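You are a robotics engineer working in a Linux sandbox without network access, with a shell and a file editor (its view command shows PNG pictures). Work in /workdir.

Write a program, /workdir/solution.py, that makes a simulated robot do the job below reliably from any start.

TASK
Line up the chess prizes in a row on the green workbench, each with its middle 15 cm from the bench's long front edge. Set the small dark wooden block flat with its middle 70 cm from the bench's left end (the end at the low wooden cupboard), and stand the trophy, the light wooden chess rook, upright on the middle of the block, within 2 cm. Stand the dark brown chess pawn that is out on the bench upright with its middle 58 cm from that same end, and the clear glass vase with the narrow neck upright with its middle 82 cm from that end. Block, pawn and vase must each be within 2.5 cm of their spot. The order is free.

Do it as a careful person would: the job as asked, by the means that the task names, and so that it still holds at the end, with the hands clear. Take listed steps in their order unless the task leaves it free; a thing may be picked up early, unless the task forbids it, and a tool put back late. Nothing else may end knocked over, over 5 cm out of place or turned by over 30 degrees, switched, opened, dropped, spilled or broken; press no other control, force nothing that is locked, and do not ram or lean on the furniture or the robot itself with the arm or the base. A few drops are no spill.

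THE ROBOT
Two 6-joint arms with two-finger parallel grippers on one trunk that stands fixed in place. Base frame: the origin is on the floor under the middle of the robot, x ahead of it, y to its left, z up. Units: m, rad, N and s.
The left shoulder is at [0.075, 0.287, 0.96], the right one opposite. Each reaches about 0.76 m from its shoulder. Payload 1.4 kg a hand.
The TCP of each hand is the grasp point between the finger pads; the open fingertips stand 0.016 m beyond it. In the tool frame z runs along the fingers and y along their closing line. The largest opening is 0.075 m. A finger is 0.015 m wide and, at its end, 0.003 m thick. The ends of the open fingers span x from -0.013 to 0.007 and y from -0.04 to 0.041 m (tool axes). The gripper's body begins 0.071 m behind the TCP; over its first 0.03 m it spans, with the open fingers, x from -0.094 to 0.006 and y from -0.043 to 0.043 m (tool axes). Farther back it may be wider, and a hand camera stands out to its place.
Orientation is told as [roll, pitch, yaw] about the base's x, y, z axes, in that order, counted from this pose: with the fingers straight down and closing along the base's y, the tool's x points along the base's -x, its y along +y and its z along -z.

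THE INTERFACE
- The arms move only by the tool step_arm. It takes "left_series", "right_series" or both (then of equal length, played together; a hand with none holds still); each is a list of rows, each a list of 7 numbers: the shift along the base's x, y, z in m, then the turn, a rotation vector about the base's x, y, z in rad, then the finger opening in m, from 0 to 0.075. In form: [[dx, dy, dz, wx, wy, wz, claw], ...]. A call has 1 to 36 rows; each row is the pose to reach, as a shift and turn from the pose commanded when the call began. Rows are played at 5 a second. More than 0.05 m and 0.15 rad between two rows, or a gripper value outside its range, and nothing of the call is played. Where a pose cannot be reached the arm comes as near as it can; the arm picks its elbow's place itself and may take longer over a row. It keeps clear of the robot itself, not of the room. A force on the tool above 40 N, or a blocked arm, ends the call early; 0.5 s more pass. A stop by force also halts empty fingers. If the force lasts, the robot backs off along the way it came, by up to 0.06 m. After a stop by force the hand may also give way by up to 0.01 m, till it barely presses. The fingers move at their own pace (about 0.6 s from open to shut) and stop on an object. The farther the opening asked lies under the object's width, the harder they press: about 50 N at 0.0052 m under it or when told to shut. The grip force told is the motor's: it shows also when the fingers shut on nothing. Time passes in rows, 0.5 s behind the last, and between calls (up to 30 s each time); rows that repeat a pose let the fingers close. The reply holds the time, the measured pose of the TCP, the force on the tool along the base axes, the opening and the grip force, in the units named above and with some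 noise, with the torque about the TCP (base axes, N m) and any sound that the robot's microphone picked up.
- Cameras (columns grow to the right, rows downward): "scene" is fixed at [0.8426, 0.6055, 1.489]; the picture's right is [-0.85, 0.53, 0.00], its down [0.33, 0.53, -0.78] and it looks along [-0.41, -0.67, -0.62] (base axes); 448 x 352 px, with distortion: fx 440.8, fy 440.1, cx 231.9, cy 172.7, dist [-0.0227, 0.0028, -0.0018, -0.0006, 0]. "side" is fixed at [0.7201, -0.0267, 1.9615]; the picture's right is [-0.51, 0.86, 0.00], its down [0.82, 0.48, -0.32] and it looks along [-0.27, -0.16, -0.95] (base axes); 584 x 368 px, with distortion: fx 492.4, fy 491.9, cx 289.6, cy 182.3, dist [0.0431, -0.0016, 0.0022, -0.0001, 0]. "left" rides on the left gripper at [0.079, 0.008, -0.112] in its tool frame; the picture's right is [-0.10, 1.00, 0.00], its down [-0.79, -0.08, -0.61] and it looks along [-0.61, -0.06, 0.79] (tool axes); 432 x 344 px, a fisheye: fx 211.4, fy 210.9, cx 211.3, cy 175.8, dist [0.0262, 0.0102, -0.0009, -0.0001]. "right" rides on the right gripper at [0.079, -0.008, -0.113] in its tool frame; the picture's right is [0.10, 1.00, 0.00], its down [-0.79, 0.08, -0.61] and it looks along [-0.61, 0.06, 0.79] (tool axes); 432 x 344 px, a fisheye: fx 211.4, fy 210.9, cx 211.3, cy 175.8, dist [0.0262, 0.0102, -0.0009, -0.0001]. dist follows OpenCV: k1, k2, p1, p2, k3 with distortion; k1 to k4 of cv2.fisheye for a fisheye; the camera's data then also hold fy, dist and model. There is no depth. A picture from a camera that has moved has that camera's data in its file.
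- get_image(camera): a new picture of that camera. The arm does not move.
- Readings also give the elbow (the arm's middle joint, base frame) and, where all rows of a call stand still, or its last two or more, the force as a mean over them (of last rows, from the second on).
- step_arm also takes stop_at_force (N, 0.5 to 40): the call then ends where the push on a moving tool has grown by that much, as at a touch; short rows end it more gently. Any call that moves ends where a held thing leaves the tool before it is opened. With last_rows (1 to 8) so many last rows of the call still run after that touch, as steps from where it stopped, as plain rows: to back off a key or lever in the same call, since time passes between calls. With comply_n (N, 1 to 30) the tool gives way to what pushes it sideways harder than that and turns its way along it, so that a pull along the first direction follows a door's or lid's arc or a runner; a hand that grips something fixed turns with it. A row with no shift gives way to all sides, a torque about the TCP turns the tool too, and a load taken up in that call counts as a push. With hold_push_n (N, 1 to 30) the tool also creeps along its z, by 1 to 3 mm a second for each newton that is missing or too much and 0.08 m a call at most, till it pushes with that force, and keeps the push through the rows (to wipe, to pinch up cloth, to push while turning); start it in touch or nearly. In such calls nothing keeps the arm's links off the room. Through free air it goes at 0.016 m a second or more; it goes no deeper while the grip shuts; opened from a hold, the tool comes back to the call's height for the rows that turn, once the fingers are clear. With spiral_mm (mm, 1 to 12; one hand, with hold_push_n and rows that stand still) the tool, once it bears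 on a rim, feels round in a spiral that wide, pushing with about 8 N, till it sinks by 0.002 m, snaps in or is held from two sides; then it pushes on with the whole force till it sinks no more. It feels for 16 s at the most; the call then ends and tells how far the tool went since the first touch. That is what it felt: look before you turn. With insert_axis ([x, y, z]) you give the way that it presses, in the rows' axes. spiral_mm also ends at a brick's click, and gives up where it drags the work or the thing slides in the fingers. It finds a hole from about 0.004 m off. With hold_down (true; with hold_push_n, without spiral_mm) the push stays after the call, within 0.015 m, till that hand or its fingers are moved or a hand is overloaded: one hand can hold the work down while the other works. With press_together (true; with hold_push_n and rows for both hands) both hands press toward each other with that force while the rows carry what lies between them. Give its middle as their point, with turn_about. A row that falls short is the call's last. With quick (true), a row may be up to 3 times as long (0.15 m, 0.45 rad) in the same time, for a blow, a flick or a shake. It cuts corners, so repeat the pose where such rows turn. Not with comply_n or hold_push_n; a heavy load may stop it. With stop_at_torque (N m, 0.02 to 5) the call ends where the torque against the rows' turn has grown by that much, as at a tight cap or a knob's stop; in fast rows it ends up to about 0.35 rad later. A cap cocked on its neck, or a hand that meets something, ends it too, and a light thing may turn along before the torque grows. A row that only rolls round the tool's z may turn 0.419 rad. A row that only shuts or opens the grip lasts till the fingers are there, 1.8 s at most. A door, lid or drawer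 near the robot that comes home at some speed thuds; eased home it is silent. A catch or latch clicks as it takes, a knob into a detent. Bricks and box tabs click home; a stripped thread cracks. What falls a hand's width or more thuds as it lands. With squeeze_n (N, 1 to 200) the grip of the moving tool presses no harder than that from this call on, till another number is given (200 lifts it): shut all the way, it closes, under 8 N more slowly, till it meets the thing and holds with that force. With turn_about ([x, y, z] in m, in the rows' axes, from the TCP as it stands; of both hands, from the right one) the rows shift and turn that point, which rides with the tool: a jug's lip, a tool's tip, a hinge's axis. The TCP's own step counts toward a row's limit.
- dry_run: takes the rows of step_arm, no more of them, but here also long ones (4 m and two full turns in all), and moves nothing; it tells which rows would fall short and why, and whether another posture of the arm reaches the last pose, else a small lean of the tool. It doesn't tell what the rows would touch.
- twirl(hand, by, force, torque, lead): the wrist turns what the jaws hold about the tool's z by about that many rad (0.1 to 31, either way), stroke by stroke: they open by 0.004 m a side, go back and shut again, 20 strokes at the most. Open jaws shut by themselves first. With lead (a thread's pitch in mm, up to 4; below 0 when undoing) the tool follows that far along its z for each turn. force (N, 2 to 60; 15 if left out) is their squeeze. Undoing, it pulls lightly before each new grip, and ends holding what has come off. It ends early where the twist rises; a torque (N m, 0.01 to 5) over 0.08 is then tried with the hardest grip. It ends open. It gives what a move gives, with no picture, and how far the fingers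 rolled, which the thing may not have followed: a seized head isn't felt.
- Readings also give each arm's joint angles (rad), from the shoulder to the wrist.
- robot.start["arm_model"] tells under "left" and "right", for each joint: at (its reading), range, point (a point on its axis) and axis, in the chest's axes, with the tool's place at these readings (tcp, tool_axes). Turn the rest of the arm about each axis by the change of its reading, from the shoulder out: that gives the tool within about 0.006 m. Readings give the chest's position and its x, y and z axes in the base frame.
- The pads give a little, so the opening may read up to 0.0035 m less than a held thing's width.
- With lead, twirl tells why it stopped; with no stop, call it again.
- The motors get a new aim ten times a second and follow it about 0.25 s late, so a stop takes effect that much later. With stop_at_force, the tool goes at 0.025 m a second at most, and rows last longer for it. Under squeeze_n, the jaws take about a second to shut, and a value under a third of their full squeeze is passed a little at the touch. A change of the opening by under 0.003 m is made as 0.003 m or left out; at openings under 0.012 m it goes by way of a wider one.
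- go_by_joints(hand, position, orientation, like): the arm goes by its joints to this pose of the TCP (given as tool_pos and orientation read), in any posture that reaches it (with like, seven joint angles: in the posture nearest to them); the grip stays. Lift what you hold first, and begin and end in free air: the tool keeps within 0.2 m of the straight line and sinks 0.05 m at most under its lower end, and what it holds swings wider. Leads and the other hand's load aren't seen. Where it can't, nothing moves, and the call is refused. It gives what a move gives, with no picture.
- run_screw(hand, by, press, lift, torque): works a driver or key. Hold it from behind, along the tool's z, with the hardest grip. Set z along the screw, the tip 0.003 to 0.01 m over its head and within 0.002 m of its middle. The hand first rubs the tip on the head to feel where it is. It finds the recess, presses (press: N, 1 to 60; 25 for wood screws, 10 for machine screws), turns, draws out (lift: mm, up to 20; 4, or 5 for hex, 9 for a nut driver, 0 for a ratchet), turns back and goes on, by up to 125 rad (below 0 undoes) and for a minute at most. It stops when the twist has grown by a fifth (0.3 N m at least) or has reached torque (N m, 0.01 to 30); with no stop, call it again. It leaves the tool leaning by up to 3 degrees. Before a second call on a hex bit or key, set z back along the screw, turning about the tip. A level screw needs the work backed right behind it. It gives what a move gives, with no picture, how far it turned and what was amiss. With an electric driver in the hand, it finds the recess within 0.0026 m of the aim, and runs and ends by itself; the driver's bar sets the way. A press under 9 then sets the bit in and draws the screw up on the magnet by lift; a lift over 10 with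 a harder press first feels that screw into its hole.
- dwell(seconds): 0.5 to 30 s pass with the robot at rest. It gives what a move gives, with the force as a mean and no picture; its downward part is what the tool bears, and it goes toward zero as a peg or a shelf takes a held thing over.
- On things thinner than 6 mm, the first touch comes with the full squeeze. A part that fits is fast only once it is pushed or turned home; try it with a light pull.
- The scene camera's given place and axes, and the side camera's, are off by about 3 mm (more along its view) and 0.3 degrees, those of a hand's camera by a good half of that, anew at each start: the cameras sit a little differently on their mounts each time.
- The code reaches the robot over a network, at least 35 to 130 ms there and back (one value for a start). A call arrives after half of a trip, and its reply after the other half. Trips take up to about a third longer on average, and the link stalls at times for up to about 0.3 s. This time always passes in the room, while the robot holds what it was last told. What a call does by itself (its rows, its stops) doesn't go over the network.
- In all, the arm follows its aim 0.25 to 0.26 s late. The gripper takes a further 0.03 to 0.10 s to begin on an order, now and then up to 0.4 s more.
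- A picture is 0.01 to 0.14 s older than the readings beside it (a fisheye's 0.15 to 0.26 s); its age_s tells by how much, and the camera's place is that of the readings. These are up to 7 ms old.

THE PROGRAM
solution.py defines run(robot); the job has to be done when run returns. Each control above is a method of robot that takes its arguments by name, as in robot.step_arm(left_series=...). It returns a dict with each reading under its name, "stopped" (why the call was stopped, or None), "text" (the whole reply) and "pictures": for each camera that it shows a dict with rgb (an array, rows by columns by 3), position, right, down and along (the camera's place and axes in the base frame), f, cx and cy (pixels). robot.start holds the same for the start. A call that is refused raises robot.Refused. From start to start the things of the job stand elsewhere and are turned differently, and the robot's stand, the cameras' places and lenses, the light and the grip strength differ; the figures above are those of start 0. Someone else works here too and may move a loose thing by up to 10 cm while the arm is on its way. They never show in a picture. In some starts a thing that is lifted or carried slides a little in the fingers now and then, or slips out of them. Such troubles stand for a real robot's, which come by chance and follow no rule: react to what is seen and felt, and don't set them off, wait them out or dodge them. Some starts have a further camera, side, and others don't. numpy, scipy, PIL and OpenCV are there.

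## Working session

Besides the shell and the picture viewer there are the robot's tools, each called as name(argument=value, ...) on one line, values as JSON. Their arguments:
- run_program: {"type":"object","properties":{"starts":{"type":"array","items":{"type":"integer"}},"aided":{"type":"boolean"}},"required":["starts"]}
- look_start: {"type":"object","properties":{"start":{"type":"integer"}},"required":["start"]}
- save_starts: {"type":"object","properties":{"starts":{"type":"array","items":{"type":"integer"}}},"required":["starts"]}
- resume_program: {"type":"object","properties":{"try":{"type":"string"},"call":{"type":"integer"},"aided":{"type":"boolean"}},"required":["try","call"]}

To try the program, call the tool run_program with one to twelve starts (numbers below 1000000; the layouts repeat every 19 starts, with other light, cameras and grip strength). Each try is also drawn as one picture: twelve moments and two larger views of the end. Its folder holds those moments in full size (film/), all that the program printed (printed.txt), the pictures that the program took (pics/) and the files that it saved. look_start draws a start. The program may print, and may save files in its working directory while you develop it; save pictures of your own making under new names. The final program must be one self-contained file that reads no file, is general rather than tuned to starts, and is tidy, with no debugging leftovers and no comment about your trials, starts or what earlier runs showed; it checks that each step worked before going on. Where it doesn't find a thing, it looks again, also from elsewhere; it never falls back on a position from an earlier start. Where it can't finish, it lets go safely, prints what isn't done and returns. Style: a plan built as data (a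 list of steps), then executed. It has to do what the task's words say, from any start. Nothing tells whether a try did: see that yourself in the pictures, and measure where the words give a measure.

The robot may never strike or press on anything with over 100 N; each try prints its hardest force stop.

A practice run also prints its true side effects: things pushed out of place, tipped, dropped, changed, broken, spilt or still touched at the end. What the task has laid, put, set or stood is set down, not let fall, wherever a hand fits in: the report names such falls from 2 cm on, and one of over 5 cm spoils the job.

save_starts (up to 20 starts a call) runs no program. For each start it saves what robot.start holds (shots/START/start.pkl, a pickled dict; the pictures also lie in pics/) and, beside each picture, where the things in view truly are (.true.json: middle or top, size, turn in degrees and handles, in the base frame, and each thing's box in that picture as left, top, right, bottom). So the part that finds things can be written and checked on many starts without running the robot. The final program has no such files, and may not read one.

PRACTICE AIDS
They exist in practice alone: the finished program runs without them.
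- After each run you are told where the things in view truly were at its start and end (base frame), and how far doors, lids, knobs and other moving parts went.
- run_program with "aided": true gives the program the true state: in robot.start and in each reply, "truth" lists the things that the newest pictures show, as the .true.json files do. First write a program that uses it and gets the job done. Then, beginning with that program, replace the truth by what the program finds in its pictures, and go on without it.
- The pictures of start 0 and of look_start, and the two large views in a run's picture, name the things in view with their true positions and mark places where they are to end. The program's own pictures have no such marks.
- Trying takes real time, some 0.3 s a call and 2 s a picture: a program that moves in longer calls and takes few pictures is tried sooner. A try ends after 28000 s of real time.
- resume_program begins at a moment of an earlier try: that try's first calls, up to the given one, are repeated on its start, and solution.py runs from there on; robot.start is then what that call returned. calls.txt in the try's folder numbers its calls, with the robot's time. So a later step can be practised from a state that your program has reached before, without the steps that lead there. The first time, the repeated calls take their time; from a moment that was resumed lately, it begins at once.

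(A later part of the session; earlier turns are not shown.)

```bash
cd /workdir; ls; wc -l src/*; cat mk.sh
```

```text
aid.py
aidrun.py
col.py
core.py
crops.py
data.py
dev.py
fault_drop.py
fr.py
geo.py
gmask_left.npy
gmask_right.npy
hm.py
hm2.py
hm3.py
hm4.py
idf0.pkl
idf1.pkl
idg0.pkl
idg1.pkl
idn.py
idn0.pkl
idn1.pkl
idn2.py
idn3.py
idn4.py
idn5.py
idn6.py
idn7.py
kin.py
lie.py
map.npy
mk.sh
mkmap.py
mont.py
ov.py
ovl.py
pics
probe_head.py
prof.py
rec.py
replay.py
res.py
runs
shots
show.py
solution.py
src
start0
stub.py
summ.py
t2.py
t3.py
tp2.py
tplan.py
truepose.py
v
vz.py
  114 src/a_base.py
   65 src/b2_kin.py
  132 src/b_shapes.py
  238 src/c1_view.py
  276 src/c2_belief.py
   87 src/d_arm.py
  249 src/e_plan.py
  236 src/f_work.py
 1397 total
#!/bin/bash
cd /workdir
cat src/a_base.py src/b_shapes.py src/b2_kin.py src/c1_view.py src/c2_belief.py src/d_arm.py src/e_plan.py src/f_work.py > core.py
if [ "$1" = final ]; then cp core.py solution.py; else cat core.py dev.py > solution.py; fi
```

```bash
cd /workdir; cat src/a_base.py src/b_shapes.py src/b2_kin.py
```

```text
"""Line up the chess prizes on the green workbench.

The cameras keep one belief about the bench, the four things and the hands' own errors.
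From it a list of transfers is planned; each is carried out under the eye of the hand's
camera and checked, and the rest is planned anew from what is then seen.
"""
import copy
import itertools
from dataclasses import dataclass, replace
from functools import cached_property

import cv2
import numpy as np
from scipy.ndimage import map_coordinates
from scipy.spatial.transform import Rotation

SIDES = ("left", "right")
UP = np.array([0.0, 0.0, 1.0])
BENCH_TOP = 0.80
BENCH_SLAB = 0.03


# ------------------------------------------------------------------------------ the job

@dataclass(frozen=True)
class Goal:
    """A thing stands so far from the bench's left end, or on another thing."""
    name: str
    tolerance: float
    from_end: float = None
    on: str = None


FROM_FRONT_EDGE = 0.15
JOB = (
    Goal("block", 0.025, from_end=0.70),
    Goal("rook", 0.020, on="block"),
    Goal("pawn", 0.025, from_end=0.58),
    Goal("vase", 0.025, from_end=0.82),
)


class Trouble(Exception):
    """A step did not work out."""


# ----------------------------------------------------------------------------- geometry

def turn(vector):
    """Rotation matrices of rotation vectors."""
    vector = np.asarray(vector, float)
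    matrices = Rotation.from_rotvec(vector.reshape(-1, 3)).as_matrix()
    return matrices.reshape(vector.shape[:-1] + (3, 3))


def turn_vector(matrix):
    """Rotation vectors of rotation matrices."""
    vectors = Rotation.from_matrix(matrix.reshape(-1, 3, 3)).as_rotvec()
    return vectors.reshape(matrix.shape[:-1])


def pose_of(position=(0, 0, 0), rotation=np.eye(3)):
    """Homogeneous poses; both arguments may be stacks."""
    position = np.asarray(position, float)
    pose = np.zeros(np.broadcast_shapes(position.shape[:-1], rotation.shape[:-2]) + (4, 4))
    pose[..., :3, :3], pose[..., :3, 3], pose[..., 3, 3] = rotation, position, 1
    return pose


def place(pose, points):
    """Points of a body, as they lie when the body has this pose (or these poses)."""
    return points @ np.swapaxes(pose[..., :3, :3], -1, -2) + pose[..., None, :3, 3]


def moved(pose, shift=(0, 0, 0), twist=(0, 0, 0)):
    """The pose shifted, and turned about its own origin, along the base's axes."""
    return pose_of(pose[..., :3, 3] + shift, turn(twist) @ pose[..., :3, :3])


def motion(start, end):
    """The shift and the turn that lead from one pose to another, as six numbers."""
    twist = turn_vector(end[..., :3, :3] @ np.swapaxes(start[..., :3, :3], -1, -2))
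    return np.concatenate([end[..., :3, 3] - start[..., :3, 3], twist], -1)


def along_path(waypoints, stride, swing):
    """Poses from behind the first waypoint to the last, so many m and rad apart at most."""
    poses = []
    for start, end in itertools.pairwise(waypoints):
        step = motion(start, end)
        count = max(np.linalg.norm(step[:3]) / stride, np.linalg.norm(step[3:]) / swing)
        shares = np.linspace(0, 1, int(count) + 2)[1:, None]
        poses.append(moved(start, shares * step[:3], shares * step[3:]))
    return np.concatenate(poses)


def tool_pose(position, yaw, lean):
    """The hand heads toward yaw, its fingers swung forward from straight down by lean."""
    fingers_down = np.diag([-1.0, 1.0, -1.0])
    heading = turn(np.multiply.outer(yaw, UP))
    return pose_of(position, heading @ turn(np.multiply.outer(lean, [0, -1, 0])) @ fingers_down)


def upright(rotation):
    """The rotation with its z axis set straight up by the shortest way."""
    axis = np.cross(rotation[:, 2], UP)
    return turn(axis * np.arccos(np.clip(rotation[2, 2], -1, 1)) / (np.linalg.norm(axis) + 1e-12)) @ rotation


def grid(*axes):
    """All combinations of the axes' values, one a row."""
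    return np.stack(np.meshgrid(*axes, indexing="ij"), -1).reshape(-1, len(axes))


# --------------------------------------------------------------------------- the things

@dataclass(frozen=True)
class Shape:
    """A body about a vertical axis, round or square, with its origin under its foot."""
    profile_mm: tuple
    grip_height: float
    grip_width: float
    square: bool = False
    glass: bool = False
    lightness: tuple = ()
    warmth: float = 0.0
    redness: float = 0.0

    @cached_property
    def profile(self):
        """Heights and radii, from the foot up."""
        return np.array(self.profile_mm, float).T / 1000

    @property
    def height(self):
        return self.profile[0, -1]

    @property
    def radius(self):
        return self.profile[1].max()

    @property
    def middle(self):
        return self.height / 2 * UP

    @property
    def sure_match(self):
        """A match of outline and colour that nothing else reaches by chance."""
        return 0.5 if self.glass else 0.7

    def skin(self, heights, count):
        """Rings of so many points on the surface, at these heights."""
        angles = np.arange(count) * 2 * np.pi / count
        ring = np.stack([np.cos(angles), np.sin(angles)], -1)
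        if self.square:
            ring /= np.abs(ring).max(-1, keepdims=True)
        across = np.interp(heights, *self.profile)[:, None, None] * ring
        return np.dstack([across, np.repeat(heights[:, None], count, 1)])

    @cached_property
    def cloud(self):
        return self.skin(np.linspace(0, self.height, int(self.height / 0.012) + 2), 16).reshape(-1, 3)

    @cached_property
    def rings(self):
        return self.skin(self.profile[0], 32)

    @cached_property
    def fine_skin(self):
        return self.skin(np.linspace(0, self.height, 24), 32).reshape(-1, 3)

    @cached_property
    def core(self):
        """Points well inside the body, more of them where it is wide."""
        heights = np.linspace(0, self.height, 50)
        bulk = np.cumsum(np.interp(heights, *self.profile) ** 2)
        levels = np.interp(np.linspace(0.08, 0.92, 6), bulk / bulk[-1], heights)
        return self.skin(levels, 8).reshape(-1, 3)[::3] * [0.72, 0.72, 1]

    def distance(self, points):
        """How far points, given in the body's frame, are from it; room over a flat top counts double."""
        across = np.abs(points[..., :2])
        if self.square:
            aside = np.linalg.norm(np.maximum(across - self.radius, 0), axis=-1)
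        else:
            heights = self.profile[0]
            widest_above = np.maximum.accumulate(self.profile[1, ::-1])[::-1]
            radius = np.interp(points[..., 2] - 0.012, heights, widest_above)
            aside = np.maximum(np.hypot(across[..., 0], across[..., 1]) - radius, 0)
        beyond = np.maximum(np.abs(points[..., 2] - self.height / 2) - self.height / 2, 0)
        return np.hypot(aside, (1 + self.square) * beyond)


SHAPES = {
    "block": Shape(((0, 24.3), (20, 24.3)),
                   grip_height=0.021, grip_width=0.05, square=True, lightness=(0.1, 0.2, 1.3, 1.7), warmth=0.2, redness=1.2),
    "rook": Shape(((0, 15.5), (4, 15.8), (10, 13), (15, 9.9), (22, 8.7), (35, 8.5), (42, 12.2), (56, 12)),
                  grip_height=0.04, grip_width=0.0237, lightness=(0.6, 0.85, 2.6, 3.2), warmth=0.3, redness=1.12),
    "pawn": Shape(((0, 13.3), (4, 13.2), (10, 10.3), (15, 7.2), (28, 4.8), (30.5, 8), (33, 4.8), (36, 7), (40, 7.6),
                   (45, 6.1), (48, 1.5)),
                  grip_height=0.034, grip_width=0.0153, lightness=(0.05, 0.1, 0.85, 1.1), warmth=0.08),
    "vase": Shape(((0, 28), (10, 32.6), (20, 33.7), (44, 31.9), (62, 21.5), (78, 11.5), (88, 8.6), (130, 8.4), (150, 12)),
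                  grip_height=0.118, grip_width=0.021, glass=True),
}


def hand_parts(opening):
    """Points on the two fingers, the gripper's body, the camera and the wrist, in the tool frame."""
    finger = np.concatenate([
        grid(np.linspace(0.007, -0.013 - 0.081 * share ** 1.3, 2 + int(5 * share)),
             opening / 2 + np.array([0, 0.004 + 0.022 * share ** 1.5]), [0.016 - 0.08 * share])
        for share in np.linspace(0, 1, 9)])
    body = grid(np.linspace(-0.094, 0.006, 7), np.linspace(-0.043, 0.043, 6), [-0.07])
    camera = np.concatenate([grid([0.072, 0.085, 0.1], [-0.018, 0, 0.018], [-0.106, -0.132]),
                             grid([0.01, 0.03, 0.05], [0], [-0.112])])
    wrist = np.concatenate([grid([-0.078, -0.043, -0.008], [-0.035, 0, 0.035], [-0.1, -0.13, -0.16, -0.2, -0.24]),
                            grid([-0.125, -0.1], [-0.035, 0, 0.035], [-0.13, -0.165, -0.2])])
    return finger, finger * [1, -1, 1], body, camera, wrist


def hand_cloud(opening):
    return np.concatenate(hand_parts(opening))


def without(layout, name):
    return {other: pose for other, pose in layout.items() if other != name}


def ground_level(points, layout):
    """The height of what a thing would stand on at these points: the bench or the block."""
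    levels = np.full(len(points), BENCH_TOP)
    if "block" in layout:
        across = np.abs(place(np.linalg.inv(layout["block"]), points)[:, :2]).max(1)
        levels[across < SHAPES["block"].radius] += SHAPES["block"].height
    return levels


def clearance(poses, cloud, layout):
    """For each pose of a cloud, its least distance from the things of a layout."""
    gap = np.full(len(poses), np.inf)
    for name, pose in layout.items():
        points = place(np.linalg.inv(pose) @ poses, cloud)
        gap = np.minimum(gap, SHAPES[name].distance(points).min(-1))
    return gap


# --------------------------------------------------------------------- the arms' joints

class Kinematics:
    """An arm's six moving joints, for stacks of postures."""

    WEIGHTS = np.array([1, 1, 1, 0.25, 0.25, 0.25])

    def __init__(self, start, side):
        model = start["arm_model"][side]
        chest = pose_of(start["chest position"], np.array(start["chest axes"]).T)
        self.moving = [low < high for low, high in model["range"]]
        self.rest = np.array(model["at"])[self.moving]
        self.low, self.high = np.array(model["range"])[self.moving].T
        self.points = place(chest, np.array(model["point"])[self.moving])
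        self.axes = np.array(model["axis"])[self.moving] @ chest[:3, :3].T
        tool_axes = Rotation.from_matrix(np.array(model["tool_axes"]).T).as_matrix()
        self.tool = chest @ pose_of(model["tcp"], tool_axes)
        self.rest_jacobian = self.forward(self.rest)[1]

    def forward(self, angles):
        """The tool's poses and Jacobians."""
        link = pose_of(np.zeros(angles.shape[:-1] + (3,)))
        points, axes = [], []
        for point, axis, change in zip(self.points, self.axes, (angles - self.rest).T):
            points.append(link[..., :3, :3] @ point + link[..., :3, 3])
            axes.append(link[..., :3, :3] @ axis)
            rotation = turn(np.multiply.outer(change, axis))
            link = link @ pose_of(point - rotation @ point, rotation)
        tool = link @ self.tool
        axes = np.stack(axes, -1)
        levers = tool[..., :3, 3:] - np.stack(points, -1)
        return tool, np.concatenate([np.cross(axes, levers, axis=-2), axes], -2)

    def inverse(self, poses, offsets=0):
        """Joint readings for the poses, if the joints are off by so much; also Jacobians, and which are reached."""
        angles = np.tile(self.rest, (len(poses), 1))
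        jacobians = np.zeros((len(poses), 6, 6))
        busy = np.arange(len(poses))
        for _ in range(25):
            tool, jacobians[busy] = self.forward(angles[busy] + offsets)
            miss = motion(tool, poses[busy]) * self.WEIGHTS
            unsolved = np.linalg.norm(miss, axis=1) > 1e-4
            busy, miss = busy[unsolved], miss[unsolved]
            if not len(busy):
                break
            slope = jacobians[busy] * self.WEIGHTS[:, None]
            back = np.swapaxes(slope, 1, 2)
            step = (back @ np.linalg.solve(slope @ back + 1e-4 * np.eye(6), miss[..., None]))[..., 0]
            step /= np.maximum(1, np.abs(step).max(1, keepdims=True) / 0.4)
            angles[busy] = np.clip(angles[busy] + step, self.low, self.high)
        return angles, jacobians, ~np.isin(np.arange(len(poses)), busy)

    def strain(self, angles, jacobians, reached):
        """0 for an easy posture, 1 near a joint's limit or full stretch, infinite beyond."""
        room = np.minimum(angles - self.low, self.high - angles).min(1)
        agility = np.linalg.svd(jacobians * self.WEIGHTS[:, None], compute_uv=False)[:, -1]
        strain = np.maximum(np.interp(room, [0.08, 0.35], [1, 0]), np.interp(agility, [0.035, 0.07], [1, 0]))
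        return np.where(reached, strain, np.inf)

    def bearing(self, position):
        """The direction in which the arm stretches toward a position."""
        away = np.asarray(position)[..., :2] - self.points[0, :2]
        return np.arctan2(away[..., 1], away[..., 0])
```

```bash
cd /workdir; cat src/c1_view.py
```

```text
# ------------------------------------------------------------------------- the pictures

def ramp(values, low, high):
    return np.clip((values - low) / (high - low), 0, 1)


def blurred(image, sigma):
    return cv2.GaussianBlur(image.astype(np.float32), (0, 0), sigma)


def camera_pose(picture):
    axes = np.array([picture["right"], picture["down"], picture["along"]]).T
    return pose_of(picture["position"], Rotation.from_matrix(axes).as_matrix())


class View:
    """A picture with its lens, its camera's pose, and how each pixel differs from the green."""

    def __init__(self, picture):
        self.pose = self.told_pose = camera_pose(picture)
        self.focal = np.array([picture["f"], picture.get("fy", picture["f"])])
        self.centre = np.array([picture["cx"], picture["cy"]])
        self.lens = np.array(picture.get("dist", np.zeros(5)), float)
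        self.fisheye = picture.get("model") == "fisheye"
        red, green, blue = np.moveaxis(blurred(picture["rgb"], 0.7), -1, 0)
        self.redness = (red + 1) / (green + 2)
        bench = blurred((self.redness < 0.42) & (green > 15), 1) > 0.95

        def of_bench(image):
            usual = np.median(image[bench]) if bench.any() else 1.0
            return (blurred(image * bench, 14) + 0.002 * usual) / (blurred(bench, 14) + 0.002)

        self.cover = 1 - (green - red) / of_bench(green - red)
        self.veil = self.redness - of_bench(self.redness)
        self.lightness = red / of_bench(green)
        self.brightness = np.log(red + green + blue + 40)
        self.warmth = (red - blue) / (green + 2)
        self.usable = (blurred(picture["rgb"].max(-1) < 6, 2) < 0.3).astype(np.float32)

    def pixels(self, points):
        """Where points of the base frame show."""
        x, y, z = np.moveaxis((points - self.pose[:3, 3]) @ self.pose[:3, :3], -1, 0)
        k = self.lens
        if self.fisheye:
            off_axis = np.hypot(x, y) + 1e-12
            angle = np.arctan2(off_axis, z)
            scale = angle * np.polyval([*k[3::-1], 1], angle ** 2) / off_axis
            return np.stack([x * scale, y * scale], -1) * self.focal + self.centre
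        x, y = np.clip(np.array([x, y]) / np.maximum(z, 1e-3), -1.5, 1.5)
        r2 = x * x + y * y
        scale = np.polyval([k[4], k[1], k[0], 1], r2) + 2 * (k[2] * y + k[3] * x)
        return np.stack([x * scale + k[3] * r2, y * scale + k[2] * r2], -1) * self.focal + self.centre

    def sample(self, image, pixels):
        """An image's values at pixels; 0 outside of it."""
        return map_coordinates(image, [pixels[..., 1], pixels[..., 0]], order=1)

    def pixel_size(self, point):
        return np.linalg.norm(point - self.pose[:3, 3], axis=-1) / self.focal[0]

    def behind(self, bodies, margin=3):
        """This view without the pixels that some convex bodies cover."""
        view = copy.copy(self)
        view.usable = self.usable.copy()
        for points in bodies:
            hull = cv2.convexHull(self.pixels(points).round().astype(np.int32))
            cv2.fillConvexPoly(view.usable, hull, 0)
            cv2.polylines(view.usable, [hull], True, 0, 2 * margin)
        return view

    def edges(self, pixels, normals, reach, glass=False):
        """How far out along its normal each pixel has a body's edge, and how much that edge counts.

        An edge against the green counts 1, one against anything else a half, none 0.
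        """
        offsets = np.arange(-reach - 2.5, reach + 2.6, 0.5)
        probes = pixels[:, None] + offsets[:, None] * normals[:, None]

        def inner_and_outer(image, near, far):
            values = self.sample(image, probes)
            return np.roll(values, near, 1), np.roll(values, -far, 1)

        inner, outer = inner_and_outer(self.redness, 3, 5)
        on_green = outer < 0.6
        fitting = np.where(on_green, inner - outer > (0.1 if glass else 0.25), glass | (inner > 0.9))
        fitting &= np.minimum(*inner_and_outer(self.usable, 3, 5)) > 0.99
        darker = -np.subtract(*inner_and_outer(self.brightness, 2, 2))
        drop = np.subtract(*inner_and_outer(self.veil if glass else self.cover, 2, 2))
        drop = np.where(on_green, drop, 0.5 * (darker if glass else np.abs(darker)))
        before, after = np.roll(drop, 1, 1), np.roll(drop, -1, 1)
        fitting &= (drop >= before) & (drop > after) & (np.abs(offsets) <= reach)
        merit = fitting * np.minimum(drop, 0.25 if glass else 0.6) * np.exp(-0.5 * (offsets / reach) ** 2)
        best = np.arange(len(pixels)), merit.argmax(1)
        between = 0.25 * (after - before)[best] / np.maximum((2 * drop - before - after)[best], 1e-6)
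        worth = (merit[best] > (0.05 if glass else 0.12)) * np.where(on_green[best], 1, 0.5)
        return offsets[best[1]] + np.clip(between, -0.25, 0.25), worth


def find_border(view, origin, along, inward, spans, leeway):
    """Two points far apart on a straight border of the green, near a line; or None."""
    offsets = np.arange(-leeway, leeway, 0.002)
    line = origin + spans[:, None] * along

    def across(points):
        pixels = view.pixels(points)
        normals = view.pixels(points + 0.001 * inward) - pixels
        return pixels, normals / (np.linalg.norm(normals, axis=-1, keepdims=True) + 1e-9)

    pixels, normals = across(line[:, None] + offsets[:, None] * inward)
    green = ramp(view.redness, 0.7, 0.5)
    evidence = np.prod([view.sample(view.usable * (green if step > 0 else 1 - green), pixels + step * normals)
                        for step in (-9, -2, 2, 5)], 0)
    centred = spans - spans.mean()
    slants = np.arange(-0.2, 0.2, 0.002 / centred[-1])
    rows, columns = np.indices(evidence.shape)
    votes = np.array([map_coordinates(evidence, [rows, columns + slant * centred[:, None] / 0.002], order=1).sum(0)
                      for slant in slants])
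    slant, offset = np.unravel_index(votes.argmax(), votes.shape)
    line = line + (offsets[offset] + slants[slant] * centred)[:, None] * inward

    pixels, normals = across(line)
    metres = 0.001 / np.maximum(np.linalg.norm(view.pixels(line + 0.001 * inward) - pixels, axis=1), 1e-9)
    shifts, worth = view.edges(pixels, normals, 4)
    good = (worth == 1) & (metres < 0.012)
    for slack in (3, 1.5, 1, 1):
        if good.sum() < 10:
            return None
        fitted = np.polyval(np.polyfit(centred[good], (shifts * metres)[good], 1, w=1 / metres[good]), centred)
        good &= np.abs(shifts - fitted / metres) < slack
    return (line + fitted[:, None] * inward)[good][[1, -2]] if good.sum() >= 10 else None


def outline(view, shape, pose):
    """Points on a thing's outline in a view, with their pixels and outward normals."""
    rings = place(pose, shape.rings.reshape(-1, 3))
    pixels = view.pixels(rings)
    corner = pixels.min(0) - 1
    zoom = 300 / np.ptp(pixels, axis=0).max()
    drawn = ((pixels - corner) * zoom).round().astype(np.int32).reshape(len(shape.rings), -1, 2)
    mask = np.zeros(drawn.reshape(-1, 2).max(0)[::-1] + 3, np.uint8)
    for lower, upper in itertools.pairwise(drawn):
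        cv2.fillConvexPoly(mask, cv2.convexHull(np.concatenate([lower, upper])), 1)
    border = max(cv2.findContours(mask, cv2.RETR_EXTERNAL, cv2.CHAIN_APPROX_NONE)[0], key=len)[:, 0]
    picks = np.linspace(0, len(border), 72, endpoint=False).astype(int)
    tangents = border[(picks + 5) % len(border)] - border[picks - 5]
    normals = tangents[:, ::-1] * [-1, 1] / np.linalg.norm(tangents, axis=1, keepdims=True)
    on_border = border[picks] / zoom + corner
    skin = place(pose, shape.fine_skin)
    nearest = np.linalg.norm(view.pixels(skin) - on_border[:, None], axis=-1).argmin(1)
    return skin[nearest], on_border, normals


@dataclass
class Sighting:
    """A thing as one view shows it; the spread is that of its middle."""
    pose: np.ndarray
    spread: np.ndarray
    match: float


def fit_outline(view, shape, guess, leeway):
    """Lay the thing's outline on the picture's edges; leeway is the guess's, for six freedoms."""
    centred = pose_of(shape.middle)
    start = middle = guess @ centred
    size = view.pixel_size(start[:3, 3])
    prior = np.diag(np.asarray(leeway, float) ** -2)
    for reach in (0.007, 0.005, 0.003, 0.002, 0.002):
        points, pixels, normals = outline(view, shape, middle @ np.linalg.inv(centred))
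        offsets, worth = view.edges(pixels, normals, np.ceil(reach / size + 1), shape.glass)
        nudged = np.stack([view.pixels(points + 1e-4 * axis) - view.pixels(points) for axis in np.eye(3)], 1)
        by_shift = (nudged * normals[:, None]).sum(-1) / 1e-4
        slope = np.hstack([by_shift, np.cross(points - middle[:3, 3], by_shift)])
        slack = 0.5 + 0.0005 / size
        step = np.zeros(6)
        for softness in (4, 2, 1, 1):
            weights = worth ** 2 / (1 + ((offsets - slope @ step) / (softness * slack)) ** 2) / (1.2 * slack) ** 2
            knowledge = slope.T @ (weights[:, None] * slope) + prior
            step = np.linalg.solve(knowledge, slope.T @ (weights * offsets) - prior @ motion(start, middle))
        middle = moved(middle, step[:3], step[3:])
    agreeing = np.minimum(1.7 * worth, 1) * (np.abs(offsets - slope @ step) < 1.3 * slack)
    match = agreeing.mean() / max(view.sample(view.usable, pixels + 2 * normals).mean(), 0.6)
    return Sighting(middle @ np.linalg.inv(centred), np.linalg.inv(knowledge)[:3, :3], match)


def colour_fit(view, shape, poses):
    """For each pose, how much the picture shows the thing's colour there."""
    core = view.pixels(place(poses, shape.core))
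    weights = view.sample(view.usable, core)
    share_seen = np.minimum(weights.mean(1) / 0.3, 1)

    def mean(image):
        return (view.sample(image, core) * weights).sum(1) / (weights.sum(1) + 1e-6)

    if shape.glass:
        return share_seen * mean(ramp(view.veil, 0.08, 0.22) * (1 - 0.5 * ramp(view.redness, 0.88, 1.0)))
    return (share_seen * mean(ramp(view.cover, 0.5, 0.9) * ramp(view.redness, 0.45, 0.8))
            * np.interp(mean(view.lightness), shape.lightness, [0, 1, 1, 0])
            * np.interp(mean(view.warmth) - shape.warmth, [-0.2, 0], [0, 1])
            * np.interp(mean(view.redness) - shape.redness, [-0.12, 0], [0.45, 1]))


def likeness(view, shape, poses):
    """For each pose, how much the picture shows the thing's colour there and green around it."""
    inside = colour_fit(view, shape, poses)
    scores = np.zeros(len(poses))
    likely = inside > 0.35
    middles = place(poses[likely], shape.middle[None])
    sight = middles - view.pose[:3, 3]
    across = np.cross(sight, UP + 1e-3)
    upward = np.cross(across, sight)
    across, upward = (v / np.linalg.norm(v, axis=-1, keepdims=True) for v in (across, upward))
    angles = np.linspace(0, 2 * np.pi, 16, endpoint=False)[:, None]
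    outward = np.cos(angles) * across + np.sin(angles) * upward
    hull = place(poses[likely], shape.cloud)
    farthest = np.take_along_axis(hull, (outward @ np.swapaxes(hull, 1, 2)).argmax(-1)[..., None], 1)
    around = view.pixels(farthest + outward * (0.002 + 2 * view.pixel_size(middles))[..., None])
    weights = view.sample(view.usable, around)
    green = (view.sample(ramp(view.veil, 0.3, 0.12), around) * weights).sum(1) / (weights.sum(1) + 1e-6)
    scores[likely] = inside[likely] * (0.3 + 0.7 * green)
    return scores


def search(view, shape, poses, leeway):
    """The best sighting of a thing near any of these poses, or None."""
    scores = likeness(view, shape, poses)
    middles = place(poses, shape.middle[None])[:, 0]
    sightings = []
    while len(sightings) < 4 and scores.max(initial=0) > 0.25:
        best = scores.argmax()
        sighting = fit_outline(view, shape, poses[best], leeway)
        sighting.match *= colour_fit(view, shape, sighting.pose[None])[0] ** 0.5
        sightings.append(sighting)
        if sighting.match > 0.75:
            break
        scores[np.linalg.norm(middles - middles[best], axis=1) < 0.012] = 0
    return max(sightings, key=lambda sighting: sighting.match, default=None)
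```

```bash
cd /workdir; cat src/c2_belief.py
```

```text
# --------------------------------------------------------------------------- the belief

DRIFT = np.array(3 * [0.002] + 3 * [0.005])
DRIFT_LENGTH = 0.2
HELD_LEEWAY = (0.0015, 0.0015, 0.0015, 0.02, 0.02, 0.02)
UNKNOWNS = {
    "front": ([0.4, 0], [0.08, 0.07]),
    "end": ([0.7], [0.1]),
    "scene": (6 * [0], 3 * [0.004] + 3 * [0.006]),
    **{side: (6 * [0], DRIFT) for side in SIDES},
    **{f"{side} joints": (6 * [0], 3 * [0.013] + 3 * [0.045]) for side in SIDES},
    **{f"{side} base": (3 * [0], 3 * [0.005]) for side in SIDES},
    **{name: (3 * [0], 3 * [1]) for name in SHAPES},
}


class Belief:
    """A Kalman filter over the bench's edges, the things' middles and the errors of hands and camera.

    A hand is off its reading by steady errors of its arm's joints and base, and by a drift as it moves.
    """

    def __init__(self, start):
        self.kinematics = {side: Kinematics(start, side) for side in SIDES}
        guesses, leeways = zip(*UNKNOWNS.values())
        self.state = np.concatenate(guesses).astype(float)
        self.spread = np.diag(np.concatenate(leeways) ** 2)
        borders = np.cumsum([0, *map(len, guesses)])
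        self.parts = {name: slice(*pair) for name, pair in zip(UNKNOWNS, itertools.pairwise(borders))}
        self.rotations = {}
        self.edges_seen = set()

    def part(self, name, state=None):
        return (self.state if state is None else state)[..., self.parts[name]]

    def linearised(self, measure, state):
        """The value and the slope of a function of the state."""
        values = measure(state + 1e-6 * np.eye(len(state) + 1, len(state), -1))
        return values[0], (values[1:] - values[0]).T / 1e-6

    def doubt(self, measure):
        """The largest standard deviation of a function of the state."""
        _, slope = self.linearised(measure, self.state)
        return np.sqrt(np.linalg.eigvalsh(slope @ self.spread @ slope.T)[-1])

    def learn(self, misfit, spread):
        """Take in that a function of the state is zero, unless that is too surprising."""
        state = self.state
        for _ in range(3):
            value, slope = self.linearised(misfit, state)
            news = -value - slope @ (self.state - state)
            weight = np.linalg.inv(slope @ self.spread @ slope.T + spread)
            gain = self.spread @ slope.T @ weight
            state = self.state + gain @ news
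        if news @ weight @ news > 20:
            return False
        kept = np.eye(len(state)) - gain @ slope
        self.state, self.spread = state, kept @ self.spread @ kept.T + gain @ spread @ gain.T
        return True

    def fade(self, name, share, towards, leeway):
        """Keep only a share of what is known about a part; the rest is a fresh guess."""
        part = self.parts[name]
        self.state[part] = share * self.state[part] + (1 - share) * towards
        self.spread[part] *= share
        self.spread[:, part] *= share
        self.spread[part, part] += (1 - share ** 2) * np.diag(np.square(leeway))

    def hand_moved(self, side, step):
        way = np.linalg.norm(step[:3]) + 0.25 * np.linalg.norm(step[3:])
        self.fade(side, np.exp(-way / DRIFT_LENGTH), 0, DRIFT)

    def drifted(self, name, pose, state=None):
        drift = self.part(name, state)
        return moved(pose, drift[..., :3], drift[..., 3:])

    def base_shift(self, side, state=None):
        """How far the whole arm is off; it makes up for what the joints' errors do to the TCP at rest."""
        made_up = self.part(f"{side} joints", state) @ self.kinematics[side].rest_jacobian[:3].T
        return self.part(f"{side} base", state) - made_up

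    def hand_error(self, side, angles, state=None):
        """The rigid motion from where these joint readings put the hand to where it is."""
        forward = self.kinematics[side].forward
        true = moved(forward(angles + self.part(f"{side} joints", state))[0], self.base_shift(side, state))
        return self.drifted(side, true, state) @ np.linalg.inv(forward(angles)[0])

    def postures(self, side, poses):
        """The joint readings that bring a hand truly to these poses, their Jacobians, and which are reached."""
        poses = moved(self.drifted(side, poses, -self.state), -self.base_shift(side))
        return self.kinematics[side].inverse(poses, self.part(f"{side} joints"))

    def read_poses(self, side, poses):
        return np.linalg.inv(self.hand_error(side, self.postures(side, poses)[0])) @ poses

    def bench(self, state=None):
        """The pose of the top's front left corner: x runs inward, -y along the front edge."""
        front, angle = np.moveaxis(self.part("front", state), -1, 0)
        corner = np.stack([front, self.part("end", state)[..., 0], np.full_like(front, BENCH_TOP)], -1)
        return pose_of(rotation=turn(np.multiply.outer(angle, UP))) @ pose_of(corner)

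    def on_bench(self, from_front, from_end):
        return place(self.bench(), np.array([[from_front, -from_end, 0]]))[0]

    def from_front(self, point):
        return (point - self.bench()[:3, 3]) @ self.bench()[:3, 0]

    def put(self, name, pose, leeway):
        """Start afresh with a thing that rests about there."""
        self.rotations[name] = pose[:3, :3]
        self.fade(name, 0, place(pose, SHAPES[name].middle[None])[0], [leeway, leeway, 0.0007])

    def forget(self, name):
        self.rotations.pop(name, None)

    @property
    def layout(self):
        """The poses of the things that are known to rest on the bench."""
        return {name: pose_of(self.part(name) - rotation @ SHAPES[name].middle, rotation)
                for name, rotation in self.rotations.items()}


class Eyes:
    """Takes pictures and brings the belief up to date with them."""

    def __init__(self, robot, belief, arms):
        self.robot, self.belief, self.arms = robot, belief, arms
        self.mounts = {side: np.linalg.inv(arms[side].read_pose) @ camera_pose(robot.start["pictures"][side])
                       for side in SIDES}
        self.camera = self.view = None
        self.depth = 0.26

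    def viewpoint(self, state=None):
        """Where the last picture was truly taken from."""
        if self.camera not in SIDES:
            return self.belief.drifted(self.camera, self.view.told_pose, state)
        return self.belief.hand_error(self.camera, self.arms[self.camera].angles, state) @ self.view.told_pose

    def as_viewed(self, points, state):
        """Where points that the view shows would be, if this state were the true one."""
        return place(self.viewpoint(state) @ np.linalg.inv(self.view.pose), points)

    def learn(self, misfit, spread):
        accepted = self.belief.learn(misfit, spread)
        self.view.pose = self.viewpoint()
        return accepted

    def take_picture(self, camera):
        self.camera, self.view = camera, View(self.robot.get_image(camera=camera)["pictures"][camera])
        self.view.pose = self.viewpoint()
        if camera in SIDES:
            tool = self.view.pose @ np.linalg.inv(self.mounts[camera])
            self.view = self.view.behind(place(tool, part) for part in hand_parts(self.arms[camera].width)[:3])

    def look(self, camera, at=None):
        """Take in all that a new picture shows, minding one thing most; tells what was seen."""
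        self.take_picture(camera)
        self.measure_edge("front")
        if "front" not in self.belief.edges_seen:
            return set()
        known = self.nearest_first()
        seen = {name for name in known if self.track(name, name == at)}
        seen |= {name for name in SHAPES if name not in known and self.discover(name)}
        self.measure_edge("end")
        return seen

    def look_at_held(self, side, name, grip):
        """The hand's pose in the frame of the thing that it holds, which may have slid or swung; or None."""
        self.take_picture(side)
        shape, hand = SHAPES[name], self.view.pose @ np.linalg.inv(self.mounts[side])
        view, slides = self.view_of(name, hand[:3, 3]), np.arange(-0.024, 0.0061, 0.002)[:, None] * UP
        best, most = None, 0.3
        for swing in (0, 0.15, -0.15, 0.3, -0.3):
            if most < 1 - 0.7 * abs(swing):
                poses = moved(hand, slides, swing * hand[:3, 1]) @ np.linalg.inv(grip)
                for sighting in (fit_outline(view, shape, poses[-4], HELD_LEEWAY), search(view, shape, poses, HELD_LEEWAY)):
                    if sighting and sighting.match - 0.7 * abs(swing) > most:
                        best, most = np.linalg.inv(sighting.pose) @ hand, sighting.match - 0.7 * abs(swing) + 0.15
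        held = hand @ np.linalg.inv(grip if best is None else best)
        self.view = self.view.behind([place(held, shape.cloud)])
        self.measure_edge("front")
        for other in self.nearest_first():
            self.track(other, other == "block", persist=False)
        return best

    def nearest_first(self):
        return sorted(self.belief.layout, key=lambda name: self.view.pixel_size(self.belief.part(name)))

    def measure_edge(self, edge):
        """Measure the bench's front edge or its left end, if the view looks down on it."""
        bench, eye = self.belief.bench(), self.view.pose[:3, 3]
        axis = ("front", "end").index(edge)
        along, inward = (bench[:3, 1], bench[:3, 0]) if edge == "front" else (bench[:3, 0], -bench[:3, 1])
        height, inside = eye[2] - BENCH_TOP, (eye - bench[:3, 3]) @ inward
        if height < 0.12 or not -0.8 * height < inside < 2.5 * height:
            return
        origin = bench[:3, 3] - (inside < 0) * BENCH_SLAB * UP
        spans = np.arange(0.02, 0.25, 0.01)
        if edge == "front":
            spans = (eye - origin) @ along + np.arange(-2 * height, 2 * height, 0.01)

        def misfit_of(points):
            def misfit(state):
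                ends, start = self.as_viewed(points, state), self.viewpoint(state)[..., None, :3, 3]
                hits = start + (ends - start) * (origin[2] - start[..., 2:]) / (ends - start)[..., 2:]
                return place(np.linalg.inv(self.belief.bench(state)), hits)[..., axis]
            return misfit

        doubt = self.belief.doubt(misfit_of(origin + spans.mean() * along[None]))
        points = find_border(self.view, origin, along, inward, spans, 0.015 + 3 * doubt)
        if points is not None:
            slants = np.linalg.norm(points - eye, axis=1) / height
            if self.learn(misfit_of(points), np.diag((0.001 + 0.6 * slants * self.view.pixel_size(points)) ** 2)):
                self.belief.edges_seen.add(edge)

    def view_of(self, name, point):
        """The view without the other things that are nearer than a point."""
        return self.view.behind(place(pose, SHAPES[other].cloud) for other, pose in without(self.belief.layout, name).items()
                                if self.view.pixel_size(self.belief.part(other)) < self.view.pixel_size(point))

    def track(self, name, minded, persist=True):
        """Look for a thing where it is believed to be; where that place is bare, everywhere."""
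        shape, pose, middle = SHAPES[name], self.belief.layout[name], self.belief.part(name)
        view, sight = self.view_of(name, middle), middle - self.view.pose[:3, 3]
        core = view.pixels(place(pose, shape.core))
        steep = -sight[2] > 0.45 * np.linalg.norm(sight)
        if view.sample(view.usable, core).mean() < 0.3 or shape.radius < 4 * view.pixel_size(middle) or not (minded or steep):
            return False
        doubt = self.belief.doubt(lambda state: self.as_viewed(middle[None], state)[..., 0, :] - self.belief.part(name, state))
        steps = np.linspace(-1, 1, 21) * min(0.008 + 3 * doubt, 0.06)
        leeway = [0.02, 0.02, 0.02, 0.04, 0.04, 0.15 if shape.square else 0.001]
        sighting = search(view, shape, moved(pose, grid(steps, steps, [0])), leeway)
        if sighting and sighting.match > shape.sure_match - 0.22 and self.take_in(name, sighting):
            return True
        if persist and self.discover(name):
            return True
        if persist and view.sample(view.veil, core).mean() < 0.08:
            self.belief.forget(name)
        return False

    def discover(self, name):
        """Search the whole front strip of the bench for a thing."""
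        shape, others = SHAPES[name], without(self.belief.layout, name)
        view = self.view.behind(place(pose, SHAPES[other].cloud) for other, pose in without(others, "block").items())
        bench, eye = self.belief.bench(), view.pose[:3, 3]
        feet = place(bench, grid(np.arange(0, self.depth, 0.005), np.arange(-0.65, 0.65, 0.005) - bench[1, 3], [0]))
        feet[:, 2] = ground_level(feet, others)
        feet = feet[(shape.radius > 4 * view.pixel_size(feet)) & (view.sample(self.view.usable, view.pixels(feet)) > 0)
                    & (np.linalg.norm(feet - eye, axis=1) < np.maximum(3 * (eye[2] - feet[:, 2]), 0.3))]
        if shape.square:
            feet = feet[colour_fit(view, shape, pose_of(feet)) > 0.3]
        spins = turn(np.radians(np.arange(0, 90, 15) if shape.square else [0])[:, None] * UP)
        leeway = [0.02, 0.02, 0.02, 0.04, 0.04, 0.3 if shape.square else 0.001]
        sighting = search(view, shape, pose_of(feet[:, None], spins).reshape(-1, 4, 4), leeway)
        if not sighting or sighting.match < shape.sure_match:
            return False
        sight = place(sighting.pose, shape.middle[None])[0] - eye
        for level in (BENCH_TOP + SHAPES["block"].height, BENCH_TOP):
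            foot = eye - shape.middle + sight * (level + shape.middle[2] - eye[2]) / sight[2]
            if ground_level(foot[None], others)[0] >= level:
                break
        self.belief.put(name, pose_of(foot, upright(sighting.pose[:3, :3])), 0.1)
        if not self.take_in(name, sighting):
            self.belief.forget(name)
        return name in self.belief.layout

    def take_in(self, name, sighting):
        middle = place(sighting.pose, SHAPES[name].middle[None])
        sight = middle[0] - self.view.pose[:3, 3]
        spread = 2 * sighting.spread + 0.015 ** 2 * np.outer(sight, sight) + (0.003 ** 2 * sight @ sight + 0.0007 ** 2) * np.eye(3)
        if not self.learn(lambda state: self.as_viewed(middle, state)[..., 0, :] - self.belief.part(name, state), spread):
            return False
        self.belief.rotations[name] = upright(sighting.pose[:3, :3])
        return True
```

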